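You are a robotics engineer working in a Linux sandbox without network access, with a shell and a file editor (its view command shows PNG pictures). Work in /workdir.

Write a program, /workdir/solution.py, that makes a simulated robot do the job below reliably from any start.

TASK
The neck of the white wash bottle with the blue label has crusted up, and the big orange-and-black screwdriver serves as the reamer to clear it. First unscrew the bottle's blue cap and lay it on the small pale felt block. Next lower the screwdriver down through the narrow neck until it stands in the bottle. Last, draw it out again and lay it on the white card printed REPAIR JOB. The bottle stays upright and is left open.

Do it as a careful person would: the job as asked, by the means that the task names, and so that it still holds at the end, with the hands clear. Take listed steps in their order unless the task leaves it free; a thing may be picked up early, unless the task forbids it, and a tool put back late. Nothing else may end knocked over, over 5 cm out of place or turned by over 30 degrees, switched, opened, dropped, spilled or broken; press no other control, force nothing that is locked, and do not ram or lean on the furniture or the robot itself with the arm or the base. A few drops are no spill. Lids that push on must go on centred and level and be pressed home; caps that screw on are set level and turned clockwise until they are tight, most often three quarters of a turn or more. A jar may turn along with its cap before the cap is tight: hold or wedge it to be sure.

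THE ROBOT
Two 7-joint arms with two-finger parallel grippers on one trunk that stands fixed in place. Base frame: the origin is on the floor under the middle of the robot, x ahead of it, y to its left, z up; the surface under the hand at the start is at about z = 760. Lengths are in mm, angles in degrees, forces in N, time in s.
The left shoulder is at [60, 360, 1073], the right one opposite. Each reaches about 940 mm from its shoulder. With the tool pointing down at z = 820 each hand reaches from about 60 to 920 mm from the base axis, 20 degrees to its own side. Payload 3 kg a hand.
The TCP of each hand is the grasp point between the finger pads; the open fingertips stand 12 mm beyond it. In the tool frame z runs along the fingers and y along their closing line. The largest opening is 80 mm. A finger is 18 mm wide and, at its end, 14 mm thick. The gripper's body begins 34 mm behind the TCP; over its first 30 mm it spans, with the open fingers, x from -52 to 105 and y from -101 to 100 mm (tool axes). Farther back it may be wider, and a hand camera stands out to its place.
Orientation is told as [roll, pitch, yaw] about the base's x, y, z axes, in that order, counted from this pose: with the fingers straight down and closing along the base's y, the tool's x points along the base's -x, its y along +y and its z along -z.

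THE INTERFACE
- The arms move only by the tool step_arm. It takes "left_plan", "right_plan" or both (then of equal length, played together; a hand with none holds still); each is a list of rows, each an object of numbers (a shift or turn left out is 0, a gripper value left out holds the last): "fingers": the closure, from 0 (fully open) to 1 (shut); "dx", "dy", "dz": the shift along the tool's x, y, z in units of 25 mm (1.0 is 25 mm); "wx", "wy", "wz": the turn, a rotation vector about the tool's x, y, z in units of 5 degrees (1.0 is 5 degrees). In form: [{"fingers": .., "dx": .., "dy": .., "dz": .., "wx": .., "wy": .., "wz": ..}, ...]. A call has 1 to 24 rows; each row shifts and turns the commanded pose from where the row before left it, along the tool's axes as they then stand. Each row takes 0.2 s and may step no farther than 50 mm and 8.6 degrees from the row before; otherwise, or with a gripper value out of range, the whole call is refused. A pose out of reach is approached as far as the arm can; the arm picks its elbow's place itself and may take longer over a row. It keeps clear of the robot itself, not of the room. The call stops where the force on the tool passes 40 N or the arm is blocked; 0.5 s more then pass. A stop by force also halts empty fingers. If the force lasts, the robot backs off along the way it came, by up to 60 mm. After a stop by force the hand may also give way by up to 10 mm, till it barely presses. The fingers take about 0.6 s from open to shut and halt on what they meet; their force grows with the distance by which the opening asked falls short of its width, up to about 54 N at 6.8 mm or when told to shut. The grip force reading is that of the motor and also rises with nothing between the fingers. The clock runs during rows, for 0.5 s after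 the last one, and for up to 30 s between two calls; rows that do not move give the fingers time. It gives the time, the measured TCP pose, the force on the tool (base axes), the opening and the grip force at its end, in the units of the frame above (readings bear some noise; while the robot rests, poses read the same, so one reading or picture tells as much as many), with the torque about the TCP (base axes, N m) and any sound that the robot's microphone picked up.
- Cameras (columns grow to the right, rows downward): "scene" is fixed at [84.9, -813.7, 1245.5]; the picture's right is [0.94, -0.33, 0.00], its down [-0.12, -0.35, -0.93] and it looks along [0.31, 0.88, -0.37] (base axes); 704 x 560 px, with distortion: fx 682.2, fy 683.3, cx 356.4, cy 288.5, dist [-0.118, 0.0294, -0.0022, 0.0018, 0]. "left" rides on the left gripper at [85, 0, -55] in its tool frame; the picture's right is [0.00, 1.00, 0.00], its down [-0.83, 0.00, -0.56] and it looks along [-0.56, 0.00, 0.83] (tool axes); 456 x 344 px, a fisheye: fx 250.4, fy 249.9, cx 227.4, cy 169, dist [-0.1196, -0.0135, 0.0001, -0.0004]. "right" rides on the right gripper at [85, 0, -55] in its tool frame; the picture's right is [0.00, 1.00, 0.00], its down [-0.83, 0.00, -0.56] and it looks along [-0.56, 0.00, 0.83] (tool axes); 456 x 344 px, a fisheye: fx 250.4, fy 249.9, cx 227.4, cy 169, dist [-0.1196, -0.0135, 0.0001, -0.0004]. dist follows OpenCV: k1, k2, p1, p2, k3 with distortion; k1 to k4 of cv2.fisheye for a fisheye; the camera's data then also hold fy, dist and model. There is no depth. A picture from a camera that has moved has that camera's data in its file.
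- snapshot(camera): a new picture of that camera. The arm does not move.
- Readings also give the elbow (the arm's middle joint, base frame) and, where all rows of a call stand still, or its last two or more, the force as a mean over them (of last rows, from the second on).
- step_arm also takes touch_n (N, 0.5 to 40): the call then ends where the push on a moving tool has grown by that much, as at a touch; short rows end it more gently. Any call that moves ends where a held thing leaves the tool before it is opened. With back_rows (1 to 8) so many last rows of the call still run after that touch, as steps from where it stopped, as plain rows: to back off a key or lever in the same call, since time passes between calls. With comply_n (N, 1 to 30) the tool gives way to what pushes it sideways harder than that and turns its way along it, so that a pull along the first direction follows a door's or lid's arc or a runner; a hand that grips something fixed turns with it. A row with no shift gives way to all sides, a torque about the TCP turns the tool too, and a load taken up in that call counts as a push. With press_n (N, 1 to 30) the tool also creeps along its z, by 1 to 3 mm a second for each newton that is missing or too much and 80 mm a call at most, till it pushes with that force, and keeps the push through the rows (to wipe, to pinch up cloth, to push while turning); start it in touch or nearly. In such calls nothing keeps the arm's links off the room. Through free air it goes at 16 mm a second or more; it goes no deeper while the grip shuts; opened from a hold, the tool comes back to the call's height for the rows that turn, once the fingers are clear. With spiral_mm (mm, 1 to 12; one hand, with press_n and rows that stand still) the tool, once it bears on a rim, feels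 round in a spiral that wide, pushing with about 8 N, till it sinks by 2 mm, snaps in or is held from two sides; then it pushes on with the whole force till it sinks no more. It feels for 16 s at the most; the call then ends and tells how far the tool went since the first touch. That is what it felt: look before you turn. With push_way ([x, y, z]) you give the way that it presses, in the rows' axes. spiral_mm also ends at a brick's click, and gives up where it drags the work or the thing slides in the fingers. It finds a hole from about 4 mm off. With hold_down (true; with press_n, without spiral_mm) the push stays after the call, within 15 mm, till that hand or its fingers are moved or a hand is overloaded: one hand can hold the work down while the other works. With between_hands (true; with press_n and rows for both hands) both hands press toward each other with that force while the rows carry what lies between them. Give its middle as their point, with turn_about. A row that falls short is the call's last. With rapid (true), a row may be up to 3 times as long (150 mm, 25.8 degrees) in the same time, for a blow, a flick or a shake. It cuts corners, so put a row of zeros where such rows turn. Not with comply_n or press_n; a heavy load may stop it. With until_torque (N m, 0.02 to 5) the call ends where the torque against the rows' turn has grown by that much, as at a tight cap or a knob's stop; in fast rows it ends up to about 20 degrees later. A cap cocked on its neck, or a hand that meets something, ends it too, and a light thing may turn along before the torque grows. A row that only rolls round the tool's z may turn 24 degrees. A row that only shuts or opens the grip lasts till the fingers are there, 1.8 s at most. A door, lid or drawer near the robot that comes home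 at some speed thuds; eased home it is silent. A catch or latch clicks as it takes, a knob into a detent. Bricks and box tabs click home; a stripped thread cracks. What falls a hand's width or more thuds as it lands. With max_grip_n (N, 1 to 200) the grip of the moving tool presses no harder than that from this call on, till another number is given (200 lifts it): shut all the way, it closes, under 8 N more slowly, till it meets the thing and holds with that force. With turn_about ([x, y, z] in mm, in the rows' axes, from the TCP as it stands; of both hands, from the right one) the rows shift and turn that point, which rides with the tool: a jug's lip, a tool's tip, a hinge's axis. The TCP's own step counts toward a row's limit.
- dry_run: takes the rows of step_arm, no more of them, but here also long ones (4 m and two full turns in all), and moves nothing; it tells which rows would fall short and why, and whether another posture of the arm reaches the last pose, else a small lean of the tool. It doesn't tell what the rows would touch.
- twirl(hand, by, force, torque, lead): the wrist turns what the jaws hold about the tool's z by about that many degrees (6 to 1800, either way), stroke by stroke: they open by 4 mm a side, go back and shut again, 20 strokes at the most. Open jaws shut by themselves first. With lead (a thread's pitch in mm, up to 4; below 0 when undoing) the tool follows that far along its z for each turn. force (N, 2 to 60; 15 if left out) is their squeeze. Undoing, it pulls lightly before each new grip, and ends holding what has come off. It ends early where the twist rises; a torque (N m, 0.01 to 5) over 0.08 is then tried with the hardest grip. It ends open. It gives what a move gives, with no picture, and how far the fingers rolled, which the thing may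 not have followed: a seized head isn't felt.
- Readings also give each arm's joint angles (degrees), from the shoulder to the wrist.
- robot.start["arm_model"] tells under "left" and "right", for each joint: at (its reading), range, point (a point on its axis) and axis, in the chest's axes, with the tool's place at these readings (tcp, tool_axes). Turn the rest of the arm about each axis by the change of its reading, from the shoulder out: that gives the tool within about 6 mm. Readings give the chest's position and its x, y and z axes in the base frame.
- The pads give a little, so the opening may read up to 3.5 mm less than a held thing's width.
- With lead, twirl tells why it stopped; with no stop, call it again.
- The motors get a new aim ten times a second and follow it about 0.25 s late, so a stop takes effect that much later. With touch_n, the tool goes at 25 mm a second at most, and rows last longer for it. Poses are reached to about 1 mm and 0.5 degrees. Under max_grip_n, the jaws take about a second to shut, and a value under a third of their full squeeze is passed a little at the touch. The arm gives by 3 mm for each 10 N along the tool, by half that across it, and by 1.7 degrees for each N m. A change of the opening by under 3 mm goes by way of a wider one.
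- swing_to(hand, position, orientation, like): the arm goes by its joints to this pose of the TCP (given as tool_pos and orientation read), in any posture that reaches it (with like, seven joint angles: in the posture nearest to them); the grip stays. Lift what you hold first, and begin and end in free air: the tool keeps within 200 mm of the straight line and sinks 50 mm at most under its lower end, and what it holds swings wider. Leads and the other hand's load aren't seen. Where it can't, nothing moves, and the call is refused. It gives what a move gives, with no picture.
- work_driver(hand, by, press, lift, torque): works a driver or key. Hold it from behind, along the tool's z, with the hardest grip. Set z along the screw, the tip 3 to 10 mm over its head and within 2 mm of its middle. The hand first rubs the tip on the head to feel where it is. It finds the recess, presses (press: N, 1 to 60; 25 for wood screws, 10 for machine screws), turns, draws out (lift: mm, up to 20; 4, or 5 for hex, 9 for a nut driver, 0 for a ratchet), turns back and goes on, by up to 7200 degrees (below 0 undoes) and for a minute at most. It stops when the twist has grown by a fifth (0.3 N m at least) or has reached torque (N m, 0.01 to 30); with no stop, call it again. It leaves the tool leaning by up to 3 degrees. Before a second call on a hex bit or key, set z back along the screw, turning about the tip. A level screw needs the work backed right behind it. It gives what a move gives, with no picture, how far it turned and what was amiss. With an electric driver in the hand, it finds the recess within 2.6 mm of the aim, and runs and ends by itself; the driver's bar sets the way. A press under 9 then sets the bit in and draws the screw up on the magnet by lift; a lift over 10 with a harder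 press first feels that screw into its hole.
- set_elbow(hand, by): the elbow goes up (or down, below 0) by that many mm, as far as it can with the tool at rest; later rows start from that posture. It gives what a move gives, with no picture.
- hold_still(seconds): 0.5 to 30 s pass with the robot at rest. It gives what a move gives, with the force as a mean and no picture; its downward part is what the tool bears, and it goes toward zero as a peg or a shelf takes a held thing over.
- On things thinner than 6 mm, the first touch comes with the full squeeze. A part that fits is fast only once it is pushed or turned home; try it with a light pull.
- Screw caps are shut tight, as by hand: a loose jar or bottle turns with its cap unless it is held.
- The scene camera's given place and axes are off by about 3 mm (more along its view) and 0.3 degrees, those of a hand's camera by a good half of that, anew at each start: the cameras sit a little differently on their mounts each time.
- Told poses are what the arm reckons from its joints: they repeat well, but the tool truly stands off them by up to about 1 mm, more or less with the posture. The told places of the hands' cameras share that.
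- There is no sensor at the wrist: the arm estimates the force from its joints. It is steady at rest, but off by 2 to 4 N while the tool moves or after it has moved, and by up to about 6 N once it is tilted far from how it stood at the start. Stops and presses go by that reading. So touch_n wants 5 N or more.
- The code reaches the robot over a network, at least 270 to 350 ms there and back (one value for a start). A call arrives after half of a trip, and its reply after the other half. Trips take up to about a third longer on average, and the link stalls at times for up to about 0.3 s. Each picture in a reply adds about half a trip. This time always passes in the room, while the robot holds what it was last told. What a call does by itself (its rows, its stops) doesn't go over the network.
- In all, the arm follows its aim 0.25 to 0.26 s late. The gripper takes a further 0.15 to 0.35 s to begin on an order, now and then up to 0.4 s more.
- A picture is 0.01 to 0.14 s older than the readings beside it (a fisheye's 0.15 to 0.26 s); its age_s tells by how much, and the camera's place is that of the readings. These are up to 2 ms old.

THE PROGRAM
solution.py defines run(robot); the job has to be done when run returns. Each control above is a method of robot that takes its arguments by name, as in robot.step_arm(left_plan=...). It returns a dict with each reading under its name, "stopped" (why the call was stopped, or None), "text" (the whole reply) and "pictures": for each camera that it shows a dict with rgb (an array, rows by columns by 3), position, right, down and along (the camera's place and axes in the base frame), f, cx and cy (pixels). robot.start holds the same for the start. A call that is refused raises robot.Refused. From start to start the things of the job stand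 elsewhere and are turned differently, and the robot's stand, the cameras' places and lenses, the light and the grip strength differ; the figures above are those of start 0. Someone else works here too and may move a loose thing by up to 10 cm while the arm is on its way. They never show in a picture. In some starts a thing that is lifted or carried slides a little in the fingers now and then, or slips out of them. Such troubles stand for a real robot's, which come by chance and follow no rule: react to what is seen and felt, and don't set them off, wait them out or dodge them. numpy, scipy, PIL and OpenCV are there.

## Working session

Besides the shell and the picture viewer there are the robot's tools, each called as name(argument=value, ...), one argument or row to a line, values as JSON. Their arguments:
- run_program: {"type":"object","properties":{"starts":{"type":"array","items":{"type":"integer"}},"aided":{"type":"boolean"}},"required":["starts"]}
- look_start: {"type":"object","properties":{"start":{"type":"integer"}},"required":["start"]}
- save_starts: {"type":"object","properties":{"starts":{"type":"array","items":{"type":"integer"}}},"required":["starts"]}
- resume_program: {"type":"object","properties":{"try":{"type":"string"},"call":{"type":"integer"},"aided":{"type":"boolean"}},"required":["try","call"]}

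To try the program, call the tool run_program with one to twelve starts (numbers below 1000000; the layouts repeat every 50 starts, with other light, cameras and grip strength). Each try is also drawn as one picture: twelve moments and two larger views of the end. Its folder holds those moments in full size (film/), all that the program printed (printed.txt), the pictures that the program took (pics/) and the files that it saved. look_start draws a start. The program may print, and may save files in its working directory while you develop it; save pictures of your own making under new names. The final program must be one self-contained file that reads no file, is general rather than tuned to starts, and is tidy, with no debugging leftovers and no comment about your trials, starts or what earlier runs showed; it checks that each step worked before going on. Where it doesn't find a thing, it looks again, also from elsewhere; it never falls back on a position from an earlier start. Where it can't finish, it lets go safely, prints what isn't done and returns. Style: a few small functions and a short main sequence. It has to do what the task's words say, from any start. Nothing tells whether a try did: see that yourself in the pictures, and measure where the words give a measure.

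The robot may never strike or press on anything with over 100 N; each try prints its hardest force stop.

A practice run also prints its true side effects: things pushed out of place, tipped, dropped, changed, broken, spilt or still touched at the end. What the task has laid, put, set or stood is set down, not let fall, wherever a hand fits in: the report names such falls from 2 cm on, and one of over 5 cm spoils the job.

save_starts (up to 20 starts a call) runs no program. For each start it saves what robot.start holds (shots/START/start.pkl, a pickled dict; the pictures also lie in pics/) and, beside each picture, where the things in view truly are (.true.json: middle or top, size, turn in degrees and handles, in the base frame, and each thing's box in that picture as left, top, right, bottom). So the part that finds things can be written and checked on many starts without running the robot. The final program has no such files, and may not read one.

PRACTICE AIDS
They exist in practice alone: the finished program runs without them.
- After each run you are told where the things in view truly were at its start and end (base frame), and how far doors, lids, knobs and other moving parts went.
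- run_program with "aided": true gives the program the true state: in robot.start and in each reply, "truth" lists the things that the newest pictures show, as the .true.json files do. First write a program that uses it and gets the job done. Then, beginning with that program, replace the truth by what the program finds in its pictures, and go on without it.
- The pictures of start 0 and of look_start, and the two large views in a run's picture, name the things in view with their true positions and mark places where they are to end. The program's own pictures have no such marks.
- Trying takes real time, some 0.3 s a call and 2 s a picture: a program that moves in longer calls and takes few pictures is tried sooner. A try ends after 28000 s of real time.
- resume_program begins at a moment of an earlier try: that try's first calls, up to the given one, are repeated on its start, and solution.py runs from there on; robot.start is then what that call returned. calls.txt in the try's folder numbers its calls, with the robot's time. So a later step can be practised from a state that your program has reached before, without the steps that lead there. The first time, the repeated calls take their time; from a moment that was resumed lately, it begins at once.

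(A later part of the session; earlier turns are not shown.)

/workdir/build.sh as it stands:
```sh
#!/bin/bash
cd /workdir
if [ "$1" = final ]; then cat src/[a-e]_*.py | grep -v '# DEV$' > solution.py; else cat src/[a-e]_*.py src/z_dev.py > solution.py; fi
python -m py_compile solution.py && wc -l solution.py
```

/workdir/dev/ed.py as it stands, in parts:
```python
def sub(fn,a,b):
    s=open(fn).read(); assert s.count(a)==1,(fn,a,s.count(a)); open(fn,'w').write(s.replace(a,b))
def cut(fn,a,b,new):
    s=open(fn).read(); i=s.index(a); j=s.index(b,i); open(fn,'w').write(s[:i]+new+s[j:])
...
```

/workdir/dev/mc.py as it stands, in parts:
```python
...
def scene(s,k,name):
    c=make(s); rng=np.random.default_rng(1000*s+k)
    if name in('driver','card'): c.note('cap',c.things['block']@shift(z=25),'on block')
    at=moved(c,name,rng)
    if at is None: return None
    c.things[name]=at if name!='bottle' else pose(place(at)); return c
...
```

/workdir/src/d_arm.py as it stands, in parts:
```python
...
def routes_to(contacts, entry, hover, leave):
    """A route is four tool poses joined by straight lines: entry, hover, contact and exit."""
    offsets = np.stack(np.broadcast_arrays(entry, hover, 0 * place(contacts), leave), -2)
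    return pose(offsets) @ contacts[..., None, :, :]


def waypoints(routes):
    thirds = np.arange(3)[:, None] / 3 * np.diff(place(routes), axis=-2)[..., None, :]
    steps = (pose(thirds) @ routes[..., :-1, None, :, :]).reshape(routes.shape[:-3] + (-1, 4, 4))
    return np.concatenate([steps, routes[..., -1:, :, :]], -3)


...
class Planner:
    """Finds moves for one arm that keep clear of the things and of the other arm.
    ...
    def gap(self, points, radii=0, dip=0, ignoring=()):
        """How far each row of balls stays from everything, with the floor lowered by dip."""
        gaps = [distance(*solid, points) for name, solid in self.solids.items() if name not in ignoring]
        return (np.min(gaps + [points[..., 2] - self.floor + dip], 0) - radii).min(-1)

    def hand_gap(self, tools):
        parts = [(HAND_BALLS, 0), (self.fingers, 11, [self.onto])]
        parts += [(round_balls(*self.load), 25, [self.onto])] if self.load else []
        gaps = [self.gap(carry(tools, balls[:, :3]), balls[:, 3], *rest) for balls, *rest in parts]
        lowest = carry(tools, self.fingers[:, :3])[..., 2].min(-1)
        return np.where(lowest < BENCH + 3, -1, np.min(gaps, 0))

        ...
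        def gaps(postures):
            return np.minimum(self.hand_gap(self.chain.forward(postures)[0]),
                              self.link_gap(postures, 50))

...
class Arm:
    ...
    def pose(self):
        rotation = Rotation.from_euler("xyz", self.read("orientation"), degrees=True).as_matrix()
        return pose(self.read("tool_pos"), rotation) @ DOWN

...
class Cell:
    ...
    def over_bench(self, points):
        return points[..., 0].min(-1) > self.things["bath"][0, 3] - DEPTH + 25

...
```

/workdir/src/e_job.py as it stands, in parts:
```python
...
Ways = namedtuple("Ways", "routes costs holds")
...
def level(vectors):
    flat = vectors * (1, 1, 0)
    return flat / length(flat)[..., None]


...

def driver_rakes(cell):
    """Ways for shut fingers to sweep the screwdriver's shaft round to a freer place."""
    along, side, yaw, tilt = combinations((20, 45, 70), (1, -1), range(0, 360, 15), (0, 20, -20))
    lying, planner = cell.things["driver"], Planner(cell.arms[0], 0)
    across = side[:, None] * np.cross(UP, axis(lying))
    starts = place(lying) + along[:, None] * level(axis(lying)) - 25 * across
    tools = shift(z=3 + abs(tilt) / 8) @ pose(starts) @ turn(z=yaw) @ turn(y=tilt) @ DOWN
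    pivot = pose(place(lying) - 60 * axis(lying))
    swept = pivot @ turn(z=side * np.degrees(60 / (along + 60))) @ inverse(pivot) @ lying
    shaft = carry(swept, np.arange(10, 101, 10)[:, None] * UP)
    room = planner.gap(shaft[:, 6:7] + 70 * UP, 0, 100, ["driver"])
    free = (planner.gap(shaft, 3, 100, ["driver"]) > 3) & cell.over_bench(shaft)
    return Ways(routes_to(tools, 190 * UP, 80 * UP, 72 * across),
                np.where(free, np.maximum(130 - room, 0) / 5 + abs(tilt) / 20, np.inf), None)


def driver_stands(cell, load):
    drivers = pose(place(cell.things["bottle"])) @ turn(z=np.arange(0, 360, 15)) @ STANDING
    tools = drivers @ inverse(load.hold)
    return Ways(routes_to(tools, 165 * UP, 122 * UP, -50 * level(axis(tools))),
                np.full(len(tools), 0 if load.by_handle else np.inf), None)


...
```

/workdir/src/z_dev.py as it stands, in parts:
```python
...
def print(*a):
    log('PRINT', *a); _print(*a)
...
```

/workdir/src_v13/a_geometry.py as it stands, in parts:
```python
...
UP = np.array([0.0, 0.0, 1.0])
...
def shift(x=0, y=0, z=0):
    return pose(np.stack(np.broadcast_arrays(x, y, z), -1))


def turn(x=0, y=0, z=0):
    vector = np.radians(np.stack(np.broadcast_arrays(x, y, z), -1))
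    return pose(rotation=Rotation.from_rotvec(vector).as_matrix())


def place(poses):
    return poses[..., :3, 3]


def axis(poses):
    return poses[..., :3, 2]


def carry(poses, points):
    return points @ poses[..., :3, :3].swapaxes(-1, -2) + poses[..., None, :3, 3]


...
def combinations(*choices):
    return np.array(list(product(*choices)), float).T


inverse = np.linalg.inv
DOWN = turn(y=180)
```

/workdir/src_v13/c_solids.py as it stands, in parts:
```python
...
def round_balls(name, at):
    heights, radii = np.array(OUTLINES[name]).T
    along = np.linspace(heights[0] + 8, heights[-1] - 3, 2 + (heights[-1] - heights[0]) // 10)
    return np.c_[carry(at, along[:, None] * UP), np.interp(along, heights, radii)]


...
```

```bash
cd /workdir && cat src/b_vision.py src/z_dev.py
```

```text
# ---------------------------------------------------------------- what things look like

BLUE, BLUISH, ORANGE, DARK, EDGE, PURPLE, FELT, WARM, PAPER, PRINT = range(10)

# A look is a set of marks: pairs of points, with a feature that drops from the first to the second.
Look = namedtuple("Look", "marks rest yaws spread least")


def marks(feature, inner, outer):
    inner, outer = np.broadcast_arrays(np.array(inner, float), np.array(outer, float))
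    return np.c_[inner, outer, np.full(len(inner), feature)]


def edge(feature, points, outward, gaps=(1.5, 4)):
    steps = [gap * np.array(outward) for gap in gaps]
    return np.vstack([marks(feature, points - step, points + step) for step in steps])


def rectangle(x, y, z):
    """Points along a level rectangle, and the outward direction at each."""
    sides = [((s * x, t * y, z), (s, 0, 0)) for s in (-1, 1) for t in np.arange(-5, 6, 2) / 7]
    sides += [((t * x, s * y, z), (0, s, 0)) for s in (-1, 1) for t in np.arange(-5, 6, 2) / 7]
    return np.array(sides).swapaxes(0, 1)


def arc(start, end, count):
    angles = np.radians(np.linspace(start, end, count))
    return np.c_[np.cos(angles), np.sin(angles), 0 * angles]


def cap_marks(top, foot):
    far, near = arc(90, 270, 11), arc(-80, 80, 9)
    return np.vstack([edge(BLUE, 16 * far + top * UP, far), edge(BLUE, 16 * near + foot * UP, near)])


def neck_marks():
    near, rim = arc(-90, 90, 11), arc(-100, 100, 7)
    collar = 15 * near + 141.5 * UP
    return np.vstack([marks(BLUISH, collar, collar + 3 * near - 5 * UP),
                      marks(BLUISH, collar, collar - 4 * near + 5 * UP),
                      marks(DARK, 8 * rim + 158 * UP, 12.5 * rim + 157 * UP)])


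def lid_marks():
    rim, outward = rectangle(62, 103, 81)
    return np.vstack([edge(BLUE, *rectangle(52, 88, 126), (3, 8)),
                      edge(PURPLE, rim + (-3, 270, 0), outward, (3, 8))])


def block_marks():
    rim, outward = rectangle(30, 20, 25)
    return np.vstack([edge(FELT, rim, outward, (2, 4)), marks(EDGE, rim, rim - 5 * outward),
                      marks(WARM, rim - 8 * outward, rim + 22 * outward - 25 * UP)])


def card_marks():
    title = np.array([(x, 24, 2) for x in range(-45, 46, 6)])
    return np.vstack([edge(PAPER, *rectangle(63.5, 38, 2), (2, 5)),
                      marks(PRINT, title, title + (0, 10, 0)), marks(PRINT, title, title - (0, 10, 0))])


def flanks(*stations):
    return np.vstack([edge(feature, np.array([(0, s * radius, z)]), (0, s, 0))
                      for feature, z, radius in stations for s in (-1, 1)])


ENDS = np.vstack([flanks((ORANGE, -94, 14.5), (ORANGE, -89, 15.5), (ORANGE, -20, 12.7),
                         (ORANGE, -13, 12.7), (ORANGE, -6, 12.3)),
                  edge(ORANGE, 12.7 * arc(-45, 45, 4) - 25 * UP, -UP),
                  edge(ORANGE, 16 * arc(-50, 50, 4) - 85 * UP, UP)])
GRIP = flanks((DARK, -75, 16), (DARK, -55, 16), (DARK, -35, 14.5))
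SHAFT = np.vstack([marks(EDGE, [(0, 2.5 * s, z)], [(0, 7 * s, z)])
                   for z in range(10, 100, 8) for s in (-1, 1)])
LYING, STANDING = shift(z=13) @ turn(y=93), shift(z=157) @ DOWN
SLIDES, TURNS, LEANS = (4, 4, 0, 0, 0, 0), (4, 4, 0, 0, 0, 4), (4, 4, 0, 7, 7, 0)
LOOKS = {
    "bath": {"shut": Look(lid_marks(), pose(), [0], SLIDES, 0.62)},
    "bottle": {"shut": Look(cap_marks(161, 140), pose(), [0], SLIDES, 0.68),
               "open": Look(neck_marks(), pose(), range(0, 360, 45), SLIDES, 0.68)},
    "cap": {"on bench": Look(cap_marks(16, 0), pose(), [0], SLIDES, 0.65),
            "on block": Look(cap_marks(16, 0), shift(z=25), [0], SLIDES, 0.65)},
    "block": {"lying": Look(block_marks(), pose(), range(0, 180, 10), TURNS, 0.55)},
    "card": {"lying": Look(card_marks(), pose(), range(0, 360, 5), TURNS, 0.7)},
    "driver": {"lying": Look(np.vstack([ENDS, GRIP, SHAFT]), LYING, range(0, 360, 6), TURNS, 0.66),
               "standing": Look(ENDS, STANDING, range(0, 360, 45), LEANS, 0.66)},
}


# ---------------------------------------------------------------- finding things in pictures

class View:
    """A hand camera's picture as colour features, each measured against the bench's colour."""

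    def __init__(self, picture, bath):
        self.picture, self.bath, self.eye = picture, bath, np.array(picture["position"], float)
        self.axes = np.array([picture[name] for name in ("right", "down", "along")]).T
        logs = np.log(cv2.GaussianBlur(picture["rgb"].astype(np.float32), (0, 0), 0.8) + 6)
        middle = logs[60:230, 90:370].reshape(-1, 3)
        palest = np.argsort(np.ptp(middle, axis=1) - 0.3 * middle[:, 1])[:len(middle) // 2]
        logs -= np.median(middle[palest], 0)
        red, green, blue = cv2.split(logs)
        warm, pink = red - blue, (red + blue) / 2 - green
        pale = (abs(warm) < 0.25) & (abs(pink) < 0.08) & (green > -0.9)
        beige = pale & (pink - 0.3 * warm < 0.035)
        self.features = np.vstack([
            np.clip(np.minimum(-warm / 0.6, (blue - green) / 0.35), 0, 1),
            np.clip(-warm / 0.3, -0.3, 3),
            np.clip((warm - 0.15) / 0.55, 0, 1),
            -logs.max(2) / 0.4,
            np.minimum(np.hypot(*np.gradient(green)) / 0.08, 1.5),
            np.clip((pink - 0.05) / 0.2, 0, 1),
            np.where(beige, (warm + 0.22 * green) / 0.045, np.nan),
            np.where(beige & (green > -0.45), warm / 0.045, np.nan),
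            np.where(pale & (pink < 0.04), (pink - 0.5 * warm + 0.1 * green) / 0.04, np.nan),
            np.where(pale, -green / 0.25, np.nan)]).astype(np.float32)

    def pixels(self, points):
        picture = self.picture
        local = ((points - self.eye) @ self.axes).astype(np.float32)
        off_axis = np.hypot(local[..., 0], local[..., 1]) + 1e-6
        angle = np.arctan2(off_axis, local[..., 2])
        scale = angle * np.polyval([*picture["dist"][::-1], 1], angle ** 2) / off_axis
        u = local[..., 0] * scale * picture["f"] + picture["cx"] - 0.5
        v = local[..., 1] * scale * picture["fy"] + picture["cy"] - 0.5
        inside = (angle < 1.0) & (v > 0) & (v < 0.88 * len(picture["rgb"]))
        return np.where(inside, u, -9), v

    def reaches(self, points):
        """Which points are over the bench, and neither in nor behind the things fixed on it."""
        if self.bath is None:
            return np.ones(len(points), bool)
        rays = points + np.linspace(0, 0.7, 15)[:, None, None] * (self.eye - points)
        on_bench = points[:, 0] > self.bath[0, 3] - DEPTH
        return on_bench & (distance(BOXES["bath"], self.bath, rays).min(0) > -5)

    def read(self, points, feature):
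        """The features at a 2-D array of points; NaN where the picture has nothing to tell."""
        u, v = self.pixels(points)
        v = v + feature * len(self.picture["rgb"])
        return cv2.remap(self.features, np.float32(u), np.float32(v), cv2.INTER_LINEAR,
                         borderValue=np.nan)


def facing(poses, eye):
    """Round things' poses, spun about their axes till their x points toward the eye."""
    local = np.einsum("...ij,...i->...j", poses[..., :3, :3], eye - place(poses))
    return poses @ turn(z=np.degrees(np.arctan2(local[..., 1], local[..., 0])))


def contrast(inner, outer):
    return np.nan_to_num(np.clip(inner - outer, -0.5, 1))


def agreement(name, look, poses, views):
    """How well each pose explains the two views that show the thing best, from 0 to 1."""
    scores = []
    for view in views:
        seen = facing(poses, view.eye) if name in OUTLINES else poses
        inner, outer = carry(seen, look.marks[:, :3]), carry(seen, look.marks[:, 3:6])
        drops = contrast(view.read(inner, look.marks[:, 6]), view.read(outer, look.marks[:, 6]))
        scores.append(drops.mean(1))
    return np.sort(scores, 0)[-2:].mean(0)


def refine(name, look, guess, views, frame=None):
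    """Best pose near the guess and its score; the look's shifts and turns are those of frame."""
    frame = pose(place(guess)) if frame is None else frame

    def moved(steps):
        return frame @ pose(steps[:, :3]) @ turn(*steps[:, 3:].T) @ inverse(frame) @ guess

    mean, spread = np.zeros(6), np.diag(np.square(look.spread))
    for count in (1000, 400) + (200,) * 5:
        steps = RNG.multivariate_normal(mean, spread, count)
        best = steps[np.argsort(-agreement(name, look, moved(steps), views))[:25]]
        mean, spread = best.mean(0), 2 * np.cov(best.T)
    found = moved(mean[None])
    return found[0], agreement(name, look, found, views)[0]


def sweep(name, look, view, low, high, cell=3):
    """Likely poses of a thing at rest, from sliding its marks over top views of a region."""
    rest = shift(z=BENCH) @ look.rest
    rest = facing(rest, 1e6 * UP) if name in OUTLINES else rest
    ends = carry(rest, look.marks[:, :6].reshape(-1, 3))
    pad = int(length(ends[:, :2]).max() / cell) + 2
    xs, ys = (np.arange(low[k] - pad * cell, high[k] + pad * cell, cell) for k in (0, 1))
    layers = list(zip(4 * np.rint(ends[:, 2] / 4), np.repeat(look.marks[:, 6], 2)))
    maps = {(z, feature): view.read(np.stack(np.broadcast_arrays(xs[:, None], ys, z), -1), feature)
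            for z, feature in set(layers)}
    rows, columns = len(xs) - 2 * pad, len(ys) - 2 * pad
    scores = np.zeros((len(look.yaws), rows, columns), np.float32)
    for score, yaw in zip(scores, look.yaws):
        cells = np.rint(carry(turn(z=yaw), ends)[:, :2] / cell).astype(int) + pad
        windows = [maps[layer][i:i + rows, j:j + columns] for layer, (i, j) in zip(layers, cells)]
        score += sum(map(contrast, windows[::2], windows[1::2]))
    best = scores.max(0)
    peaks = np.argwhere(best == cv2.dilate(best, np.ones((9, 9))))
    guesses = np.array([shift(xs[i + pad], ys[j + pad]) @ turn(z=look.yaws[scores[:, i, j].argmax()])
                        for i, j in peaks[np.argsort(-best[tuple(peaks.T)])[:30]]]) @ rest
    return guesses[view.reaches(place(guesses) + 8 * UP)][:3]


def recognise(name, views, low, high, last):
    """The pose and state in which the views show a thing at rest in a region, or None.

    A thing is more readily believed if two views agree on it, or if it is at its last place.
    """
    fits = [(0, None, None)]
    for state, look in LOOKS[name].items():
        for guess in [g for view in views[-2:] for g in sweep(name, look, view, low, high)]:
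            found, score = refine(name, look, guess, views)
            alone = max(agreement(name, look, found[None], [view])[0] for view in views)
            belief = max(alone, 1.2 * score * (len(views) > 1)) / look.least
            stayed = last is not None and length(place(found) - place(last)) < 10
            fits.append((belief * (1.8 if stayed else 1), found, state))
    belief, found, state = max(fits, key=lambda fit: fit[0])
    log('recognise', name, belief, state, found, len(views))  # DEV
    if belief < 1:
        return None
    if name == "block" and last is not None and found[0, :2] @ last[0, :2] < 0:
        found = found @ turn(z=180)
    return found, state


import pickle as _pickle, time as _time
_KEPT = []
_T0 = _time.process_time()
def _f(x):
    if isinstance(x, Arm): return x.name[0].upper()
    if isinstance(x, np.ndarray) and x.shape == (4, 4): return '[%.1f %.1f %.1f | %s]' % (*place(x), ' '.join('%.0f' % a for a in rotation_vector(x)))
    if isinstance(x, np.ndarray): return '[' + ' '.join('%.0f' % a for a in x) + ']'
    if isinstance(x, (float, np.floating)): return '%.2f' % x
    return str(x)
_LOG = []
def log(kind, *a):
    if kind == 'slide':
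        arm, goal, miss, stopped = a
        a = (arm, place(goal), 'miss', length(place(miss)), length(rotation_vector(miss)), arm.posture, 'F', arm.read('wrist_force'), stopped or '')
    if kind == 'swing':
        arm, tool, posture, stopped = a
        a = (arm, place(tool), arm.posture, 'off', abs(arm.posture - posture).max(), stopped or '')
    if kind == 'enter':
        arm, plan = a
        a = (arm, 'cost', plan.cost, plan.route[2], 'gap', plan.planner.hand_gap(waypoints(plan.route)).min(), 'links', plan.planner.link_gap(plan.postures).min(), plan.postures[2])
    if kind == 'gauge':
        arm, found, score = a
        a = (arm, found, score, 'hold', inverse(arm.pose) @ found, 'was', arm.load.hold)
    _LOG.append('%5.1f %s %s' % (_time.process_time() - _T0, kind, ' '.join(map(_f, a))))
    with open('log.txt', 'a') as f: f.write(_LOG[-1] + '\n')
_NAMES = dict(bottle='board wash bottle', cap='blue bottle cap', block='felt polishing block', driver='cross screwdriver', card='index card', bath='steel ultrasonic bath')
_TRUE = {}
def keep(arm, reply):
    truth = {t['name']: t for t in reply.get('truth') or []}
    _TRUE.update({n: truth[k] for n, k in _NAMES.items() if k in truth})
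    _KEPT.append(dict(cam=arm.name, pic=dict(reply['pictures'][arm.name]), now={k: v for k, v in arm.cell.reading.items() if k not in ('pictures', 'truth')},
                      truth={n: truth[k] for n, k in _NAMES.items() if k in truth}, true_all=dict(_TRUE), things=dict(arm.cell.things), states=dict(arm.cell.states),
                      loads={a.name: a.load and tuple(a.load) for a in arm.cell.arms}, asked=[]))
    log('look', len(_KEPT) - 1, arm, 't', arm.cell.reading['t'])
def true_fit(name, T):
    t = T[name]; at = shift(*t['centre'][:2], BENCH)
    if name == 'bottle':
        shut = 'cap' not in T or length(np.subtract(T['cap']['centre'], t['centre']) - (0, 0, 74)) < 6
        return at, 'shut' if shut else 'open'
    if name == 'cap': return (at @ shift(z=25), 'on block') if t['centre'][2] > 785 else (at, 'on bench')
    if name == 'bath': return at, 'shut'
    if name == 'driver' and t['centre'][2] > 880:
        h, b = np.array(t['handles'][0]), np.array([*T['bottle']['centre'][:2], 917]); d = (b - h) / length(b - h)
        return pose(b) @ turn(*np.degrees(np.cross(-UP, d))) @ DOWN, 'standing'
    at = at @ turn(z=t['yaw'])
    return (at @ LYING if name == 'driver' else at), 'lying'
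def aid(kind, name, found):
    _KEPT[-1]['asked'].append((kind, name, found))
    t = _KEPT[-1]['truth'].get(name)
    if t: log('   true', {k: v for k, v in t.items() if k != 'name'})
    return 1.0 if t else 0
_recognise = recognise
def recognise(name, views, low, high, last):
    fit = _recognise(name, views, low, high, last)
    _KEPT[-1]['asked'].append(('confirm' if high[0] - low[0] < 270 else 'search', name, fit))
    if name not in _KEPT[-1]['truth']: return fit
    at, state = true_fit(name, _TRUE)
    if fit and length(place(fit[0]) - place(at)) < 8 and fit[1] == state: log('   err', np.round(place(fit[0]) - place(at), 1).tolist())
    elif fit or high[0] - low[0] < 270: log('   WRONG', name, at, state, _TRUE[name])
    return fit
_run, _print = run, print
def print(*a):
    log('PRINT', *a); _print(*a)
def run(robot):
    try: _run(robot)
    finally: _pickle.dump(_KEPT, open('shots.pkl', 'wb'))
```

```bash
cd /workdir && cat dev/mc.py dev/mc3.py dev/ed.py dev/lg.sh dev/top.py; ls runs | tail -20; grep -n "true\|recognise driver" runs/014_start59/log.txt | tail -12
```

```text
from plt import *
from multiprocessing import Pool
def balls_of(name,at):
    if name in OUTLINES: return round_balls(name,at)
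    b=box_balls(BOXES[name]); return np.c_[carry(at,b[:,:3]),b[:,3]]
def moved(c,name,rng,margin=8):
    at0=c.things[name]
    for _ in range(200):
        a=rng.uniform(0,6.28); r=rng.uniform(30,100)
        at=shift(r*np.cos(a),r*np.sin(a))@pose(place(at0))@turn(z=rng.uniform(-25,25))@pose(-place(at0))@at0
        b=balls_of(name,at); pl=Planner(c.arms[0],SPAN)
        ign=(name,'cap') if name=='block' else (name,)
        if pl.gap(b[None,:,:3],b[:,3],100,ign)[0]<margin: continue
        if name!='card' and (distance(BOXES['card'],c.things['card'],b[:,:3]*(1,1,0)+(0,0,760))-b[:,3]).min()<0: continue
        if (b[:,0]-b[:,3]).min()<c.things['bath'][0,3]-DEPTH+5: continue
        return at
def scene(s,k,name):
    c=make(s); rng=np.random.default_rng(1000*s+k)
    if name in('driver','card'): c.note('cap',c.things['block']@shift(z=25),'on block')
    at=moved(c,name,rng)
    if at is None: return None
    c.things[name]=at if name!='bottle' else pose(place(at)); return c
def skewed(cell,skews,alongs,pitches,rolls=(0,),depths=(5,)):
    along,pitch,roll,skew,depth=combinations(alongs,pitches,rolls,skews,depths)
    holds,costs=driver_holds(along,pitch,depth); d=facing(cell.things['driver'],1e6*UP)
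    p=pose(place(d)+along[:,None]*axis(d))
    ds=[p@turn(z=skew*f)@inverse(p)@d for f in (1/3,2/3,1)]
    tools=ds[-1]@turn(z=roll+180*(pitch<0))@inverse(holds)
    b=round_balls('driver',pose()); pl=Planner(cell.arms[0],SPAN)
    pts=np.concatenate([carry(x,b[:,:3]) for x in ds],1)
    ok=(pl.gap(pts,np.tile(b[:,3],3),100,('driver',))>3)&(pts[:,:,0].min(1)>cell.things['bath'][0,3]-DEPTH+10)
    return tools[ok]
PIT=[s*p for s in(1,-1) for p in range(41,122,10)]
def feas(a):
    c=scene(*a,'driver')
    if c is None: return None
    w=driver_grasps(c); g=Planner(c.arms[0],SPAN).hand_gap(w.routes[:,2]); hd=inverse(w.holds)[:,2,3]<0
    o=[g[hd].max(),g[~hd].max()]
    if max(o)>=3: return o+[9,9,9]
    def best(t,op): return Planner(c.arms[0],op).hand_gap(t).max() if len(t) else -9
    o.append(best(skewed(c,(0,),(25,45,65,85,92),PIT,(0,7,-7)),30))
    o.append(best(skewed(c,(15,-15,30,-30),(-70,-50,-30,35,55,75,85),PIT),SPAN))
    o.append(best(skewed(c,(45,-45,60,-60),(55,75),PIT),80))
    return o
if __name__=='__main__':
    A=[(s,k) for s in range(35) for k in range(6)]
    with Pool(2) as p: R=p.map(feas,A)
    R=[(a,r) for a,r in zip(A,R) if r]; M=np.array([r for a,r in R])>=3
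    print(len(R),'handle',M[:,0].mean(),'cum',[np.round(M[:,:k].any(1).mean(),3) for k in range(2,6)])
    for a,r in R:
        if max(r[:2])<3: print(a,np.round(r))
from top import *
import vis
def one(a):
    c=scene(*a,'driver'); ims=[]; o=str(a)
    for k in range(4):
        try: p=plan_pick(c,'driver','bottle'); return o+' pick '+dh(driver_grasps(c).holds[p.choice]),ims
        except Blocked: pass
        w=driver_rakes(c)
        try: p=cheapest([next(Planner(arm,0,onto='driver').plans(w.routes,w.costs),None) for arm in c.arms],'')
        except Blocked: return o+' !!stuck',ims+[top(c,label=str(a)+' stuck')]
        along,side,yaw,tilt=combinations((20,45,70),(1,-1),range(0,360,15),(0,20,-20))[:,p.choice]
        L=c.things['driver']; pv=pose(place(L)-60*axis(L)); new=pv@turn(z=side*np.degrees(np.arctan(57/(along+60))))@inverse(pv)@L
        ims.append(top(c,p.route[2],0,str(a),[new])); c.things['driver']=new; o+=f' rake {along} {side} c{p.cost:.0f}'
    return o+' !!toomany',ims
if __name__=='__main__':
    L=[(1,2),(1,5),(3,4),(3,5),(4,2),(4,4),(5,1),(6,1),(7,1),(7,3),(9,2),(9,3),(12,4),(14,1),(16,2),(16,3),(17,1),(18,0),(18,4),(21,3),(21,5),(22,2),(22,5),(25,0),(25,4),(26,2),(26,4),(26,5),(30,1),(30,3),(31,1)]
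    with Pool(2) as p: R=p.map(one,L)
    for o,_ in R: print(o)
    vis.mosaic([im for o,ims in sorted(R,key=lambda r:'!!' not in r[0]) for im in ims][:20],5,'/workdir/dev/o.png')
def sub(fn,a,b):
    s=open(fn).read(); assert s.count(a)==1,(fn,a,s.count(a)); open(fn,'w').write(s.replace(a,b))
def cut(fn,a,b,new):
    s=open(fn).read(); i=s.index(a); j=s.index(b,i); open(fn,'w').write(s[:i]+new+s[j:])
A,B,C,D,E,Z=['/workdir/src/'+n+'.py' for n in 'a_geometry b_vision c_solids d_arm e_job z_dev'.split()]
#!/bin/bash
# summary of runs
for d in /workdir/runs/$1*; do echo "== ${d##*/} $(grep -c ' look ' $d/log.txt) looks, $(grep ' done ' $d/log.txt | awk '{printf "%s ", $4}')"; grep -h -E "PRINT|WRONG|refused|blocked" $d/log.txt | grep -v "PRINT Done" | cut -c1-${2:-200}; grep -h -A12 Traceback $d/printed.txt; done
from mc import *
def top(c,tool=None,opening=SPAN,label='',extra=()):
    cx,cy=place(c.things['driver'])[:2]; k=0.6; im=np.full((260,260,3),235,np.uint8)
    px=lambda p:(int(130-(p[1]-cy)*k),int(130-(p[0]-cx)*k))
    e=c.things['bath'][0,3]-DEPTH; cv2.line(im,px((e,-2000)),px((e,2000)),(0,0,0),1)
    for n,at in c.things.items():
        if n in BOXES:
            for b in BOXES[n]:
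                h=np.array(b[3:5])+b[6]; q=carry(at,np.array([(b[0]+sx*h[0],b[1]+sy*h[1],0) for sx,sy in((1,1),(1,-1),(-1,-1),(-1,1))]))
                g=int(max(0,220-1.3*(b[2]+b[5]+b[6]))) ; cv2.fillPoly(im,[np.array([px(p) for p in q])],(255,255,255) if n=='card' else (g,g,g))
        else:
            for b in round_balls(n,at): cv2.circle(im,px(b),int(b[3]*k+.5),dict(driver=(230,110,0),bottle=(0,120,255),cap=(0,0,200))[n],-1)
    for at in extra:
        for b in round_balls('driver',at): cv2.circle(im,px(b),int(b[3]*k+.5),(0,160,0),1)
    if tool is not None:
        for b in np.vstack([box_balls(HAND[:3]),box_balls(fingers(opening))]): cv2.circle(im,px(carry(tool,b[None,:3])[0]),1,(200,0,200),-1)
    cv2.putText(im,label,(3,15),0,.5,(255,0,0)); return im
if __name__=='__main__':
    import vis
    L=[(1,5),(3,4),(4,2),(4,4),(7,3),(12,4),(14,1),(16,3),(17,1),(18,0),(21,3),(22,2),(22,5),(26,2),(30,1),(30,3),(31,1),(1,2),(9,3),(25,0)]
    vis.mosaic([top(scene(*a,'driver'),label=str(a)) for a in L],5,'/workdir/dev/o.png')
012_start52
012_start53
012_start54
012_start56
013_start102
013_start55
013_start58
013_start66
013_start68
013_start70
013_start76
013_start78
013_start81
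013_start82
014_start57
014_start59
014_start60
014_start61
014_start62
014_start66
14:  2.8 recognise driver 0.94 lying [468.2 152.5 773.0 | -71 -72 -68] 1
21:  7.0 recognise driver 1.20 lying [468.4 150.8 773.0 | -72 -71 -68] 2
84: 17.5 recognise driver 2.24 lying [469.9 150.5 773.0 | -72 -71 -68] 1
88: 17.9 recognise driver 1.90 lying [471.3 149.7 773.0 | -72 -71 -68] 1
99: 21.6 recognise driver 1.19 lying [535.8 144.9 773.0 | -83 -63 -79] 1
105: 23.5 recognise driver 2.22 lying [534.0 142.9 773.0 | -84 -63 -79] 1
110: 27.1 recognise driver 2.21 lying [534.3 142.9 773.0 | -84 -63 -79] 1
116: 30.6 recognise driver 2.21 lying [534.9 143.7 773.0 | -84 -63 -79] 1
121: 34.3 recognise driver 2.24 lying [534.9 143.7 773.0 | -84 -63 -79] 1
127: 37.7 recognise driver 2.19 lying [534.6 143.7 773.0 | -84 -63 -79] 1
```

```bash
cd /workdir && sed -n 1,12p runs/014_start59/log.txt | cut -c1-200; echo ...; sed -n 78,108p runs/014_start59/log.txt | cut -c1-250; cat dev/plt.py
```

```text
  0.5 enter L cost 7.99 [567.3 200.0 1155.0 | -0 -167 -0] gap 388.94 links 73.30 [3 3 13 101 3 89 16]
  0.6 swing R [476 -472 1278] [-14 -25 -0 115 -0 85 0] off 0.60 
  0.6 swing L [567 200 1155] [4 3 12 101 3 89 16] off 1.18 
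  0.6 look 0 L t 5.20
  0.7 recognise bath 1.31 shut [628.1 70.3 760.0 | 0 0 0] 1
  0.7    err [-1.9, 0.3, 0.0]
  1.1 enter L cost 6.91 [426.4 330.3 1011.6 | -0 -162 -0] gap 197.82 links 73.18 [-6 -16 9 143 4 71 1]
  1.1 swing L [426 330 1012] [-5 -17 9 143 4 71 1] off 0.28 
  1.1 look 1 L t 8.40
  1.3 recognise bottle 1.21 shut [397.5 204.0 760.0 | 0 0 0] 1
  1.3    err [-0.5, 1.0, 0.0]
  1.8 recognise block 1.47 lying [373.9 382.5 760.0 | 0 0 58] 1
...
 17.1 swing L [539 214 1022] [112 21 -103 130 38 63 -57] off 0.93 
 17.1 swing L [620 94 1323] [85 -4 -68 94 38 69 -51] off 5.16 
 17.1 swing L [586 312 1291] [39 -15 -37 105 18 76 -25] off 1.57 
 17.1 swing L [476 471 1278] [-14 -25 -0 115 -0 85 0] off 0.70 
 17.1 swing R [463 101 967] [19 18 30 115 -8 45 -36] off 2.11 
 17.1 look 9 R t 131.20
 17.5 recognise driver 2.24 lying [469.9 150.5 773.0 | -72 -71 -68] 1
 17.5    err [-0.1, 0.5, 0.0]
 17.5 slide R [465 100 857] miss 1.09 0.57 [23 30 26 117 -14 32 -34] F [0 -2 2] 
 17.5 look 10 R t 133.70
 17.9 recognise driver 1.90 lying [471.3 149.7 773.0 | -72 -71 -68] 1
 17.9    err [1.3, -0.3, 0.0]
 17.9 slide R [466 100 857] miss 1.34 0.35 [23 30 25 117 -15 33 -33] F [2 0 2] 
 17.9 slide R [466 100 777] miss 25.57 2.67 [28 36 19 115 -20 25 -28] F [1 -2 -0] stopped in row 4 (right hand): the force on the tool passed its limit at 46 N (the readings are from after the stop); the commanded pose is now the measured one
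 17.9 PRINT While trying to stand the screwdriver in the bottle: the right hand fell short: stopped in row 4 (right hand): the force on the tool passed its limit at 46 N (the readings are from after the stop); the commanded pose is now the measured o
 17.9 slide R [466 100 857] miss 2.62 1.08 [22 30 26 116 -14 33 -34] F [-0 -1 0] 
 17.9 slide R [463 101 967] miss 0.40 0.33 [18 18 31 115 -7 45 -37] F [1 0 -0] 
 21.1 enter L cost 5.85 [466.0 99.4 776.5 | -113 -113 -26] gap 6.19 links 71.07 [23 30 14 126 -38 49 -22]
 21.2 swing R [476 -472 1278] [-13 -25 -1 115 -0 85 1] off 1.80 
 21.2 swing L [466 99 967] [20 6 20 126 -24 68 -37] off 0.59 
 21.2 look 11 L t 148.50
 21.6 recognise driver 1.19 lying [535.8 144.9 773.0 | -83 -63 -79] 1
 21.6    err [-2.2, 1.9, 0.0]
 21.6 PRINT While trying to stand the screwdriver in the bottle: a thing has moved.
 22.1 enter L cost 7.30 [544.1 144.9 1009.6 | -0 -162 -0] gap 103.65 links 73.26 [9 10 13 113 5 74 21]
 22.2 swing L [544 145 1010] [13 10 10 112 6 74 20] off 3.35 
 22.2 look 12 L t 152.30
 23.5 recognise driver 2.22 lying [534.0 142.9 773.0 | -84 -63 -79] 1
 23.5    err [-4.0, -0.1, 0.0]
 25.2 PRINT While trying to stand the screwdriver in the bottle: there is no way to pick up the driver.
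 25.7 enter L cost 6.86 [542.3 142.9 1009.6 | -0 -162 -0] gap 103.99 links 73.26 [13 10 10 113 5 74 20]
import os; os.environ['OPENBLAS_NUM_THREADS']='1'; os.environ['OMP_NUM_THREADS']='1'
import sys,pickle,time; sys.path.insert(0,'/workdir/dev'); sys.path.insert(0,'/workdir')
from study import layout
import solution as S
from solution import *
import builtins; print=builtins.print
S.log=lambda *a:None
f=S._f
class Rb: pass
def make(s):
    r=Rb(); r.start=pickle.load(open(f'/workdir/shots/{s}/start.pkl','rb')); c=Cell(r); c.reading=dict(r.start)
    for a in c.arms: c.reading[a.name+'_joint angles']=a.rest
    T,X0,Y0=layout(s); at=lambda n:shift(*T[n]['centre'][:2],BENCH)@turn(z=T[n]['yaw'])
    def note(n,p,st): c.things[n]=p; c.states[n]=st
    c.note=note; c.forget=c.doubt
    c.note('bath',shift(X0,Y0,BENCH),'shut');c.note('bottle',pose(place(at('board wash bottle'))),'shut');c.note('block',at('felt polishing block'),'lying')
    c.note('card',at('index card'),'lying');c.note('driver',at('cross screwdriver')@LYING,'lying')
    return c
def d(p): return f"{f(p.planner.arm)} c{p.cost:.1f} g{p.planner.hand_gap(waypoints(p.route)).min():.0f}"
def dh(h): return f"(t{-(place(h)@axis(h)):.0f} p{np.degrees(np.arctan2(h[0,2],h[2,2])):.0f})"
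def whole(c):
    o=''
    try:
        h,t=plan_unscrewing(c); o+=f'hold {d(h)} az{np.degrees(np.arctan2(h.route[2,1,2],h.route[2,0,2])):.0f} tw {d(t)} '
        p=next(put_plans(t.planner.arm,Load('cap',TWIRL_HOLD),'block')); o+=f'put {d(p)} lean{np.degrees(np.arccos(-p.route[2,2,2].clip(-1,1))):.0f} '
    except Mishap as e: o+=f'!!{e} '
    c.note('cap',c.things['block']@shift(z=25),'on block')
    try:
        p=plan_pick(c,"driver",'bottle'); hold=driver_grasps(c).holds[p.choice]; o+=f'| pick {d(p)}{dh(hold)} r{np.degrees(np.arcsin(p.route[2,2,1])):.0f} '
        arm=p.planner.arm
    except Mishap as e: o+=f'!!{e} '; arm=c.arms[0]; hold=turn(y=75)@shift(z=50)
    try:
        c.forget("driver"); arm.load=Load("driver",hold); p,w=plan_reaming(arm); arm.load=None; o+=f'ins {d(p)} w {d(w)} '
        c.reading[arm.name+'_joint angles']=p.postures[3]
        c.note('driver',pose(place(c.things["bottle"]))@turn(x=0)@STANDING@turn(*RNG.uniform(-8,8,2)),'standing')
        p=plan_pick(c,"driver",'card'); hold=driver_grasps(c).holds[p.choice]; o+=f'| draw {d(p)}{dh(hold)} '
        p=next(put_plans(p.planner.arm,Load('driver',hold),'card')); o+=f'card {d(p)}'
    except Mishap as e: o+=f'!!{e} '
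    return o
if __name__=='__main__':
  for s in map(int,sys.argv[1:]):
    t0=time.time(); o=whole(make(s)); print(s,o,round(time.time()-t0),flush=True)
```

```bash
cd /workdir && cat > /tmp/e1.py <<'EOF'
import sys; sys.path.insert(0,'/workdir/dev')
from ed import *
cut(E,'def driver_rakes(cell):','def driver_stands','''def driver_rakes(cell):
    """Ways for shut fingers to sweep the screwdriver's shaft round to where it has more room."""
    along, side, yaw, tilt = combinations((25, 45, 65, 85), (1, -1), range(0, 360, 15), (0, 20, -20, 38, -38))
    lying, planner = cell.things["driver"], Planner(cell.arms[0], 0)
    across = side[:, None] * np.cross(UP, axis(lying))
    tips = place(lying) + along[:, None] * level(axis(lying)) - 22 * across
    tools = shift(z=abs(tilt) / 7 - 9) @ pose(tips) @ turn(z=yaw) @ turn(y=tilt) @ DOWN @ shift(z=-12)
    pivot = pose(place(lying) - 60 * axis(lying))
    swept = pivot @ turn(z=side * np.degrees(55 / (along + 60))) @ inverse(pivot) @ lying
    shaft = carry(swept, np.arange(10, 101, 10)[:, None] * UP)
    before, after = (planner.gap(carry(at, 70 * UP[None]) + 70 * UP, 0, 100, ["driver"]) for at in (lying, swept))
    free = (planner.gap(shaft, 3, 100, ["driver"]) > 0) & cell.over_bench(shaft) & (after > before)
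    return Ways(routes_to(tools, 190 * UP, 80 * UP, 68 * across),
                np.where(free, np.maximum(130 - after, 0) / 5 + abs(tilt) / 20, np.inf), None)


''')
sub('/workdir/dev/mc3.py',"combinations((20,45,70),(1,-1),range(0,360,15),(0,20,-20))","combinations((25,45,65,85),(1,-1),range(0,360,15),(0,20,-20,38,-38))")
sub('/workdir/dev/mc3.py',"o+=f' rake {along} {side} c{p.cost:.0f}'","o+=f' rake {along} {side} tilt{tilt} c{p.cost:.0f}'")
EOF
python /tmp/e1.py && ./build.sh && cd dev && time python mc3.py
```

```text
1296 solution.py
(1, 2) !!stuck
(1, 5) !!stuck
(3, 4) !!stuck
(3, 5) !!stuck
(4, 2) !!stuck
(4, 4) !!stuck
(5, 1) !!stuck
(6, 1) rake 25.0 1.0 tilt-20.0 c17 pick (t15 p91)
(7, 1) !!stuck
(7, 3) !!stuck
(9, 2) !!stuck
(9, 3) !!stuck
(12, 4) rake 85.0 1.0 tilt-20.0 c5 pick (t-20 p91)
(14, 1) !!stuck
(16, 2) rake 25.0 1.0 tilt20.0 c16 pick (t15 p-91)
(16, 3) !!stuck
(17, 1) rake 85.0 1.0 tilt-20.0 c11 pick (t74 p81)
(18, 0) rake 85.0 -1.0 tilt-20.0 c10 pick (t75 p91)
(18, 4) rake 25.0 -1.0 tilt-20.0 c3 pick (t15 p91)
(21, 3) !!stuck
(21, 5) !!stuck
(22, 2) !!stuck
(22, 5) rake 85.0 1.0 tilt20.0 c13 pick (t75 p-91)
(25, 0) !!stuck
(25, 4) !!stuck
(26, 2) !!stuck
(26, 4) rake 85.0 1.0 tilt0.0 c10 pick (t-20 p91)
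(26, 5) !!stuck
(30, 1) !!stuck
(30, 3) !!stuck
(31, 1) !!stuck
real	0m45.973s
user	1m18.083s
sys	0m8.111s
```

```bash
cd /workdir/dev && cat > /tmp/t1.py <<'EOF'
import sys; sys.path.insert(0,'/workdir/dev')
from top import *
L=[(1,2),(1,5),(3,4),(3,5),(4,2),(4,4),(5,1),(7,1),(7,3),(9,2),(9,3),(14,1),(16,3),(21,3),(21,5),(22,2),(25,0),(25,4),(26,2),(26,5),(30,1),(30,3),(31,1)]
for a in L:
    c=scene(*a,'driver'); w=driver_rakes(c); pl=Planner(c.arms[0],0,onto='driver'); ok=np.isfinite(w.costs)
    b=round_balls('driver',c.things['driver']); gaps=pl.gap(b[:,None,:3],b[:,3:],100,('driver',))
    g0=pl.hand_gap(w.routes[ok,2]) if ok.any() else np.array([-99]); g1=pl.hand_gap(waypoints(w.routes[ok])).min(1) if ok.any() else g0
    print(a,ok.sum(),'contact',g0.max().round(),'route',g1.max().round(),'gaps',gaps[[0,4,8,12,16,20]].round())
EOF
python /tmp/t1.py
```

```text
(1, 2) 0 contact -99 route -99 gaps [34. 44. 57. 78. 62. 27.]
(1, 5) 480 contact -9.0 route -9.0 gaps [38. 27. 19. 19. 18. 18.]
(3, 4) 360 contact -1.0 route -14.0 gaps [34. 32. 34. 43. 41. 40.]
(3, 5) 240 contact 0.0 route -7.0 gaps [29. 41. 57. 70. 48. 39.]
(4, 2) 0 contact -99 route -99 gaps [50. 54. 61. 67. 74. 84.]
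(4, 4) 0 contact -99 route -99 gaps [52. 56. 60. 64. 72. 87.]
(5, 1) 360 contact 3.0 route -6.0 gaps [32. 46. 63. 65. 44. 37.]
(7, 1) 0 contact -99 route -99 gaps [61. 54. 64. 55. 36. 42.]
(7, 3) 480 contact -1.0 route -1.0 gaps [28. 27. 30. 40. 40. 41.]
(9, 2) 0 contact -99 route -99 gaps [49. 46. 47. 55. 57. 44.]
(9, 3) 0 contact -99 route -99 gaps [45. 52. 63. 80. 61. 46.]
(14, 1) 480 contact 0.0 route 0.0 gaps [37. 36. 38. 47. 46. 47.]
(16, 3) 480 contact 1.0 route -11.0 gaps [26. 21. 20. 26. 21. 33.]
(21, 3) 0 contact -99 route -99 gaps [45. 48. 58. 68. 61. 67.]
(21, 5) 0 contact -99 route -99 gaps [42. 35. 47. 66. 49. 53.]
(22, 2) 480 contact -4.0 route -4.0 gaps [31. 53. 42. 37. 24. 28.]
(25, 0) 0 contact -99 route -99 gaps [63. 62. 65. 74. 74. 71.]
(25, 4) 0 contact -99 route -99 gaps [68. 64. 56. 67. 81. 90.]
(26, 2) 480 contact -9.0 route -9.0 gaps [18. 13. 11. 17. 13. 17.]
(26, 5) 0 contact -99 route -99 gaps [34. 70. 75. 85. 85. 87.]
(30, 1) 480 contact 10.0 route 2.0 gaps [55. 54. 63. 60. 47. 42.]
(30, 3) 480 contact -9.0 route -9.0 gaps [61. 46. 35. 31. 17. 23.]
(31, 1) 480 contact 1.0 route -2.0 gaps [61. 53. 48. 50. 42. 37.]
```

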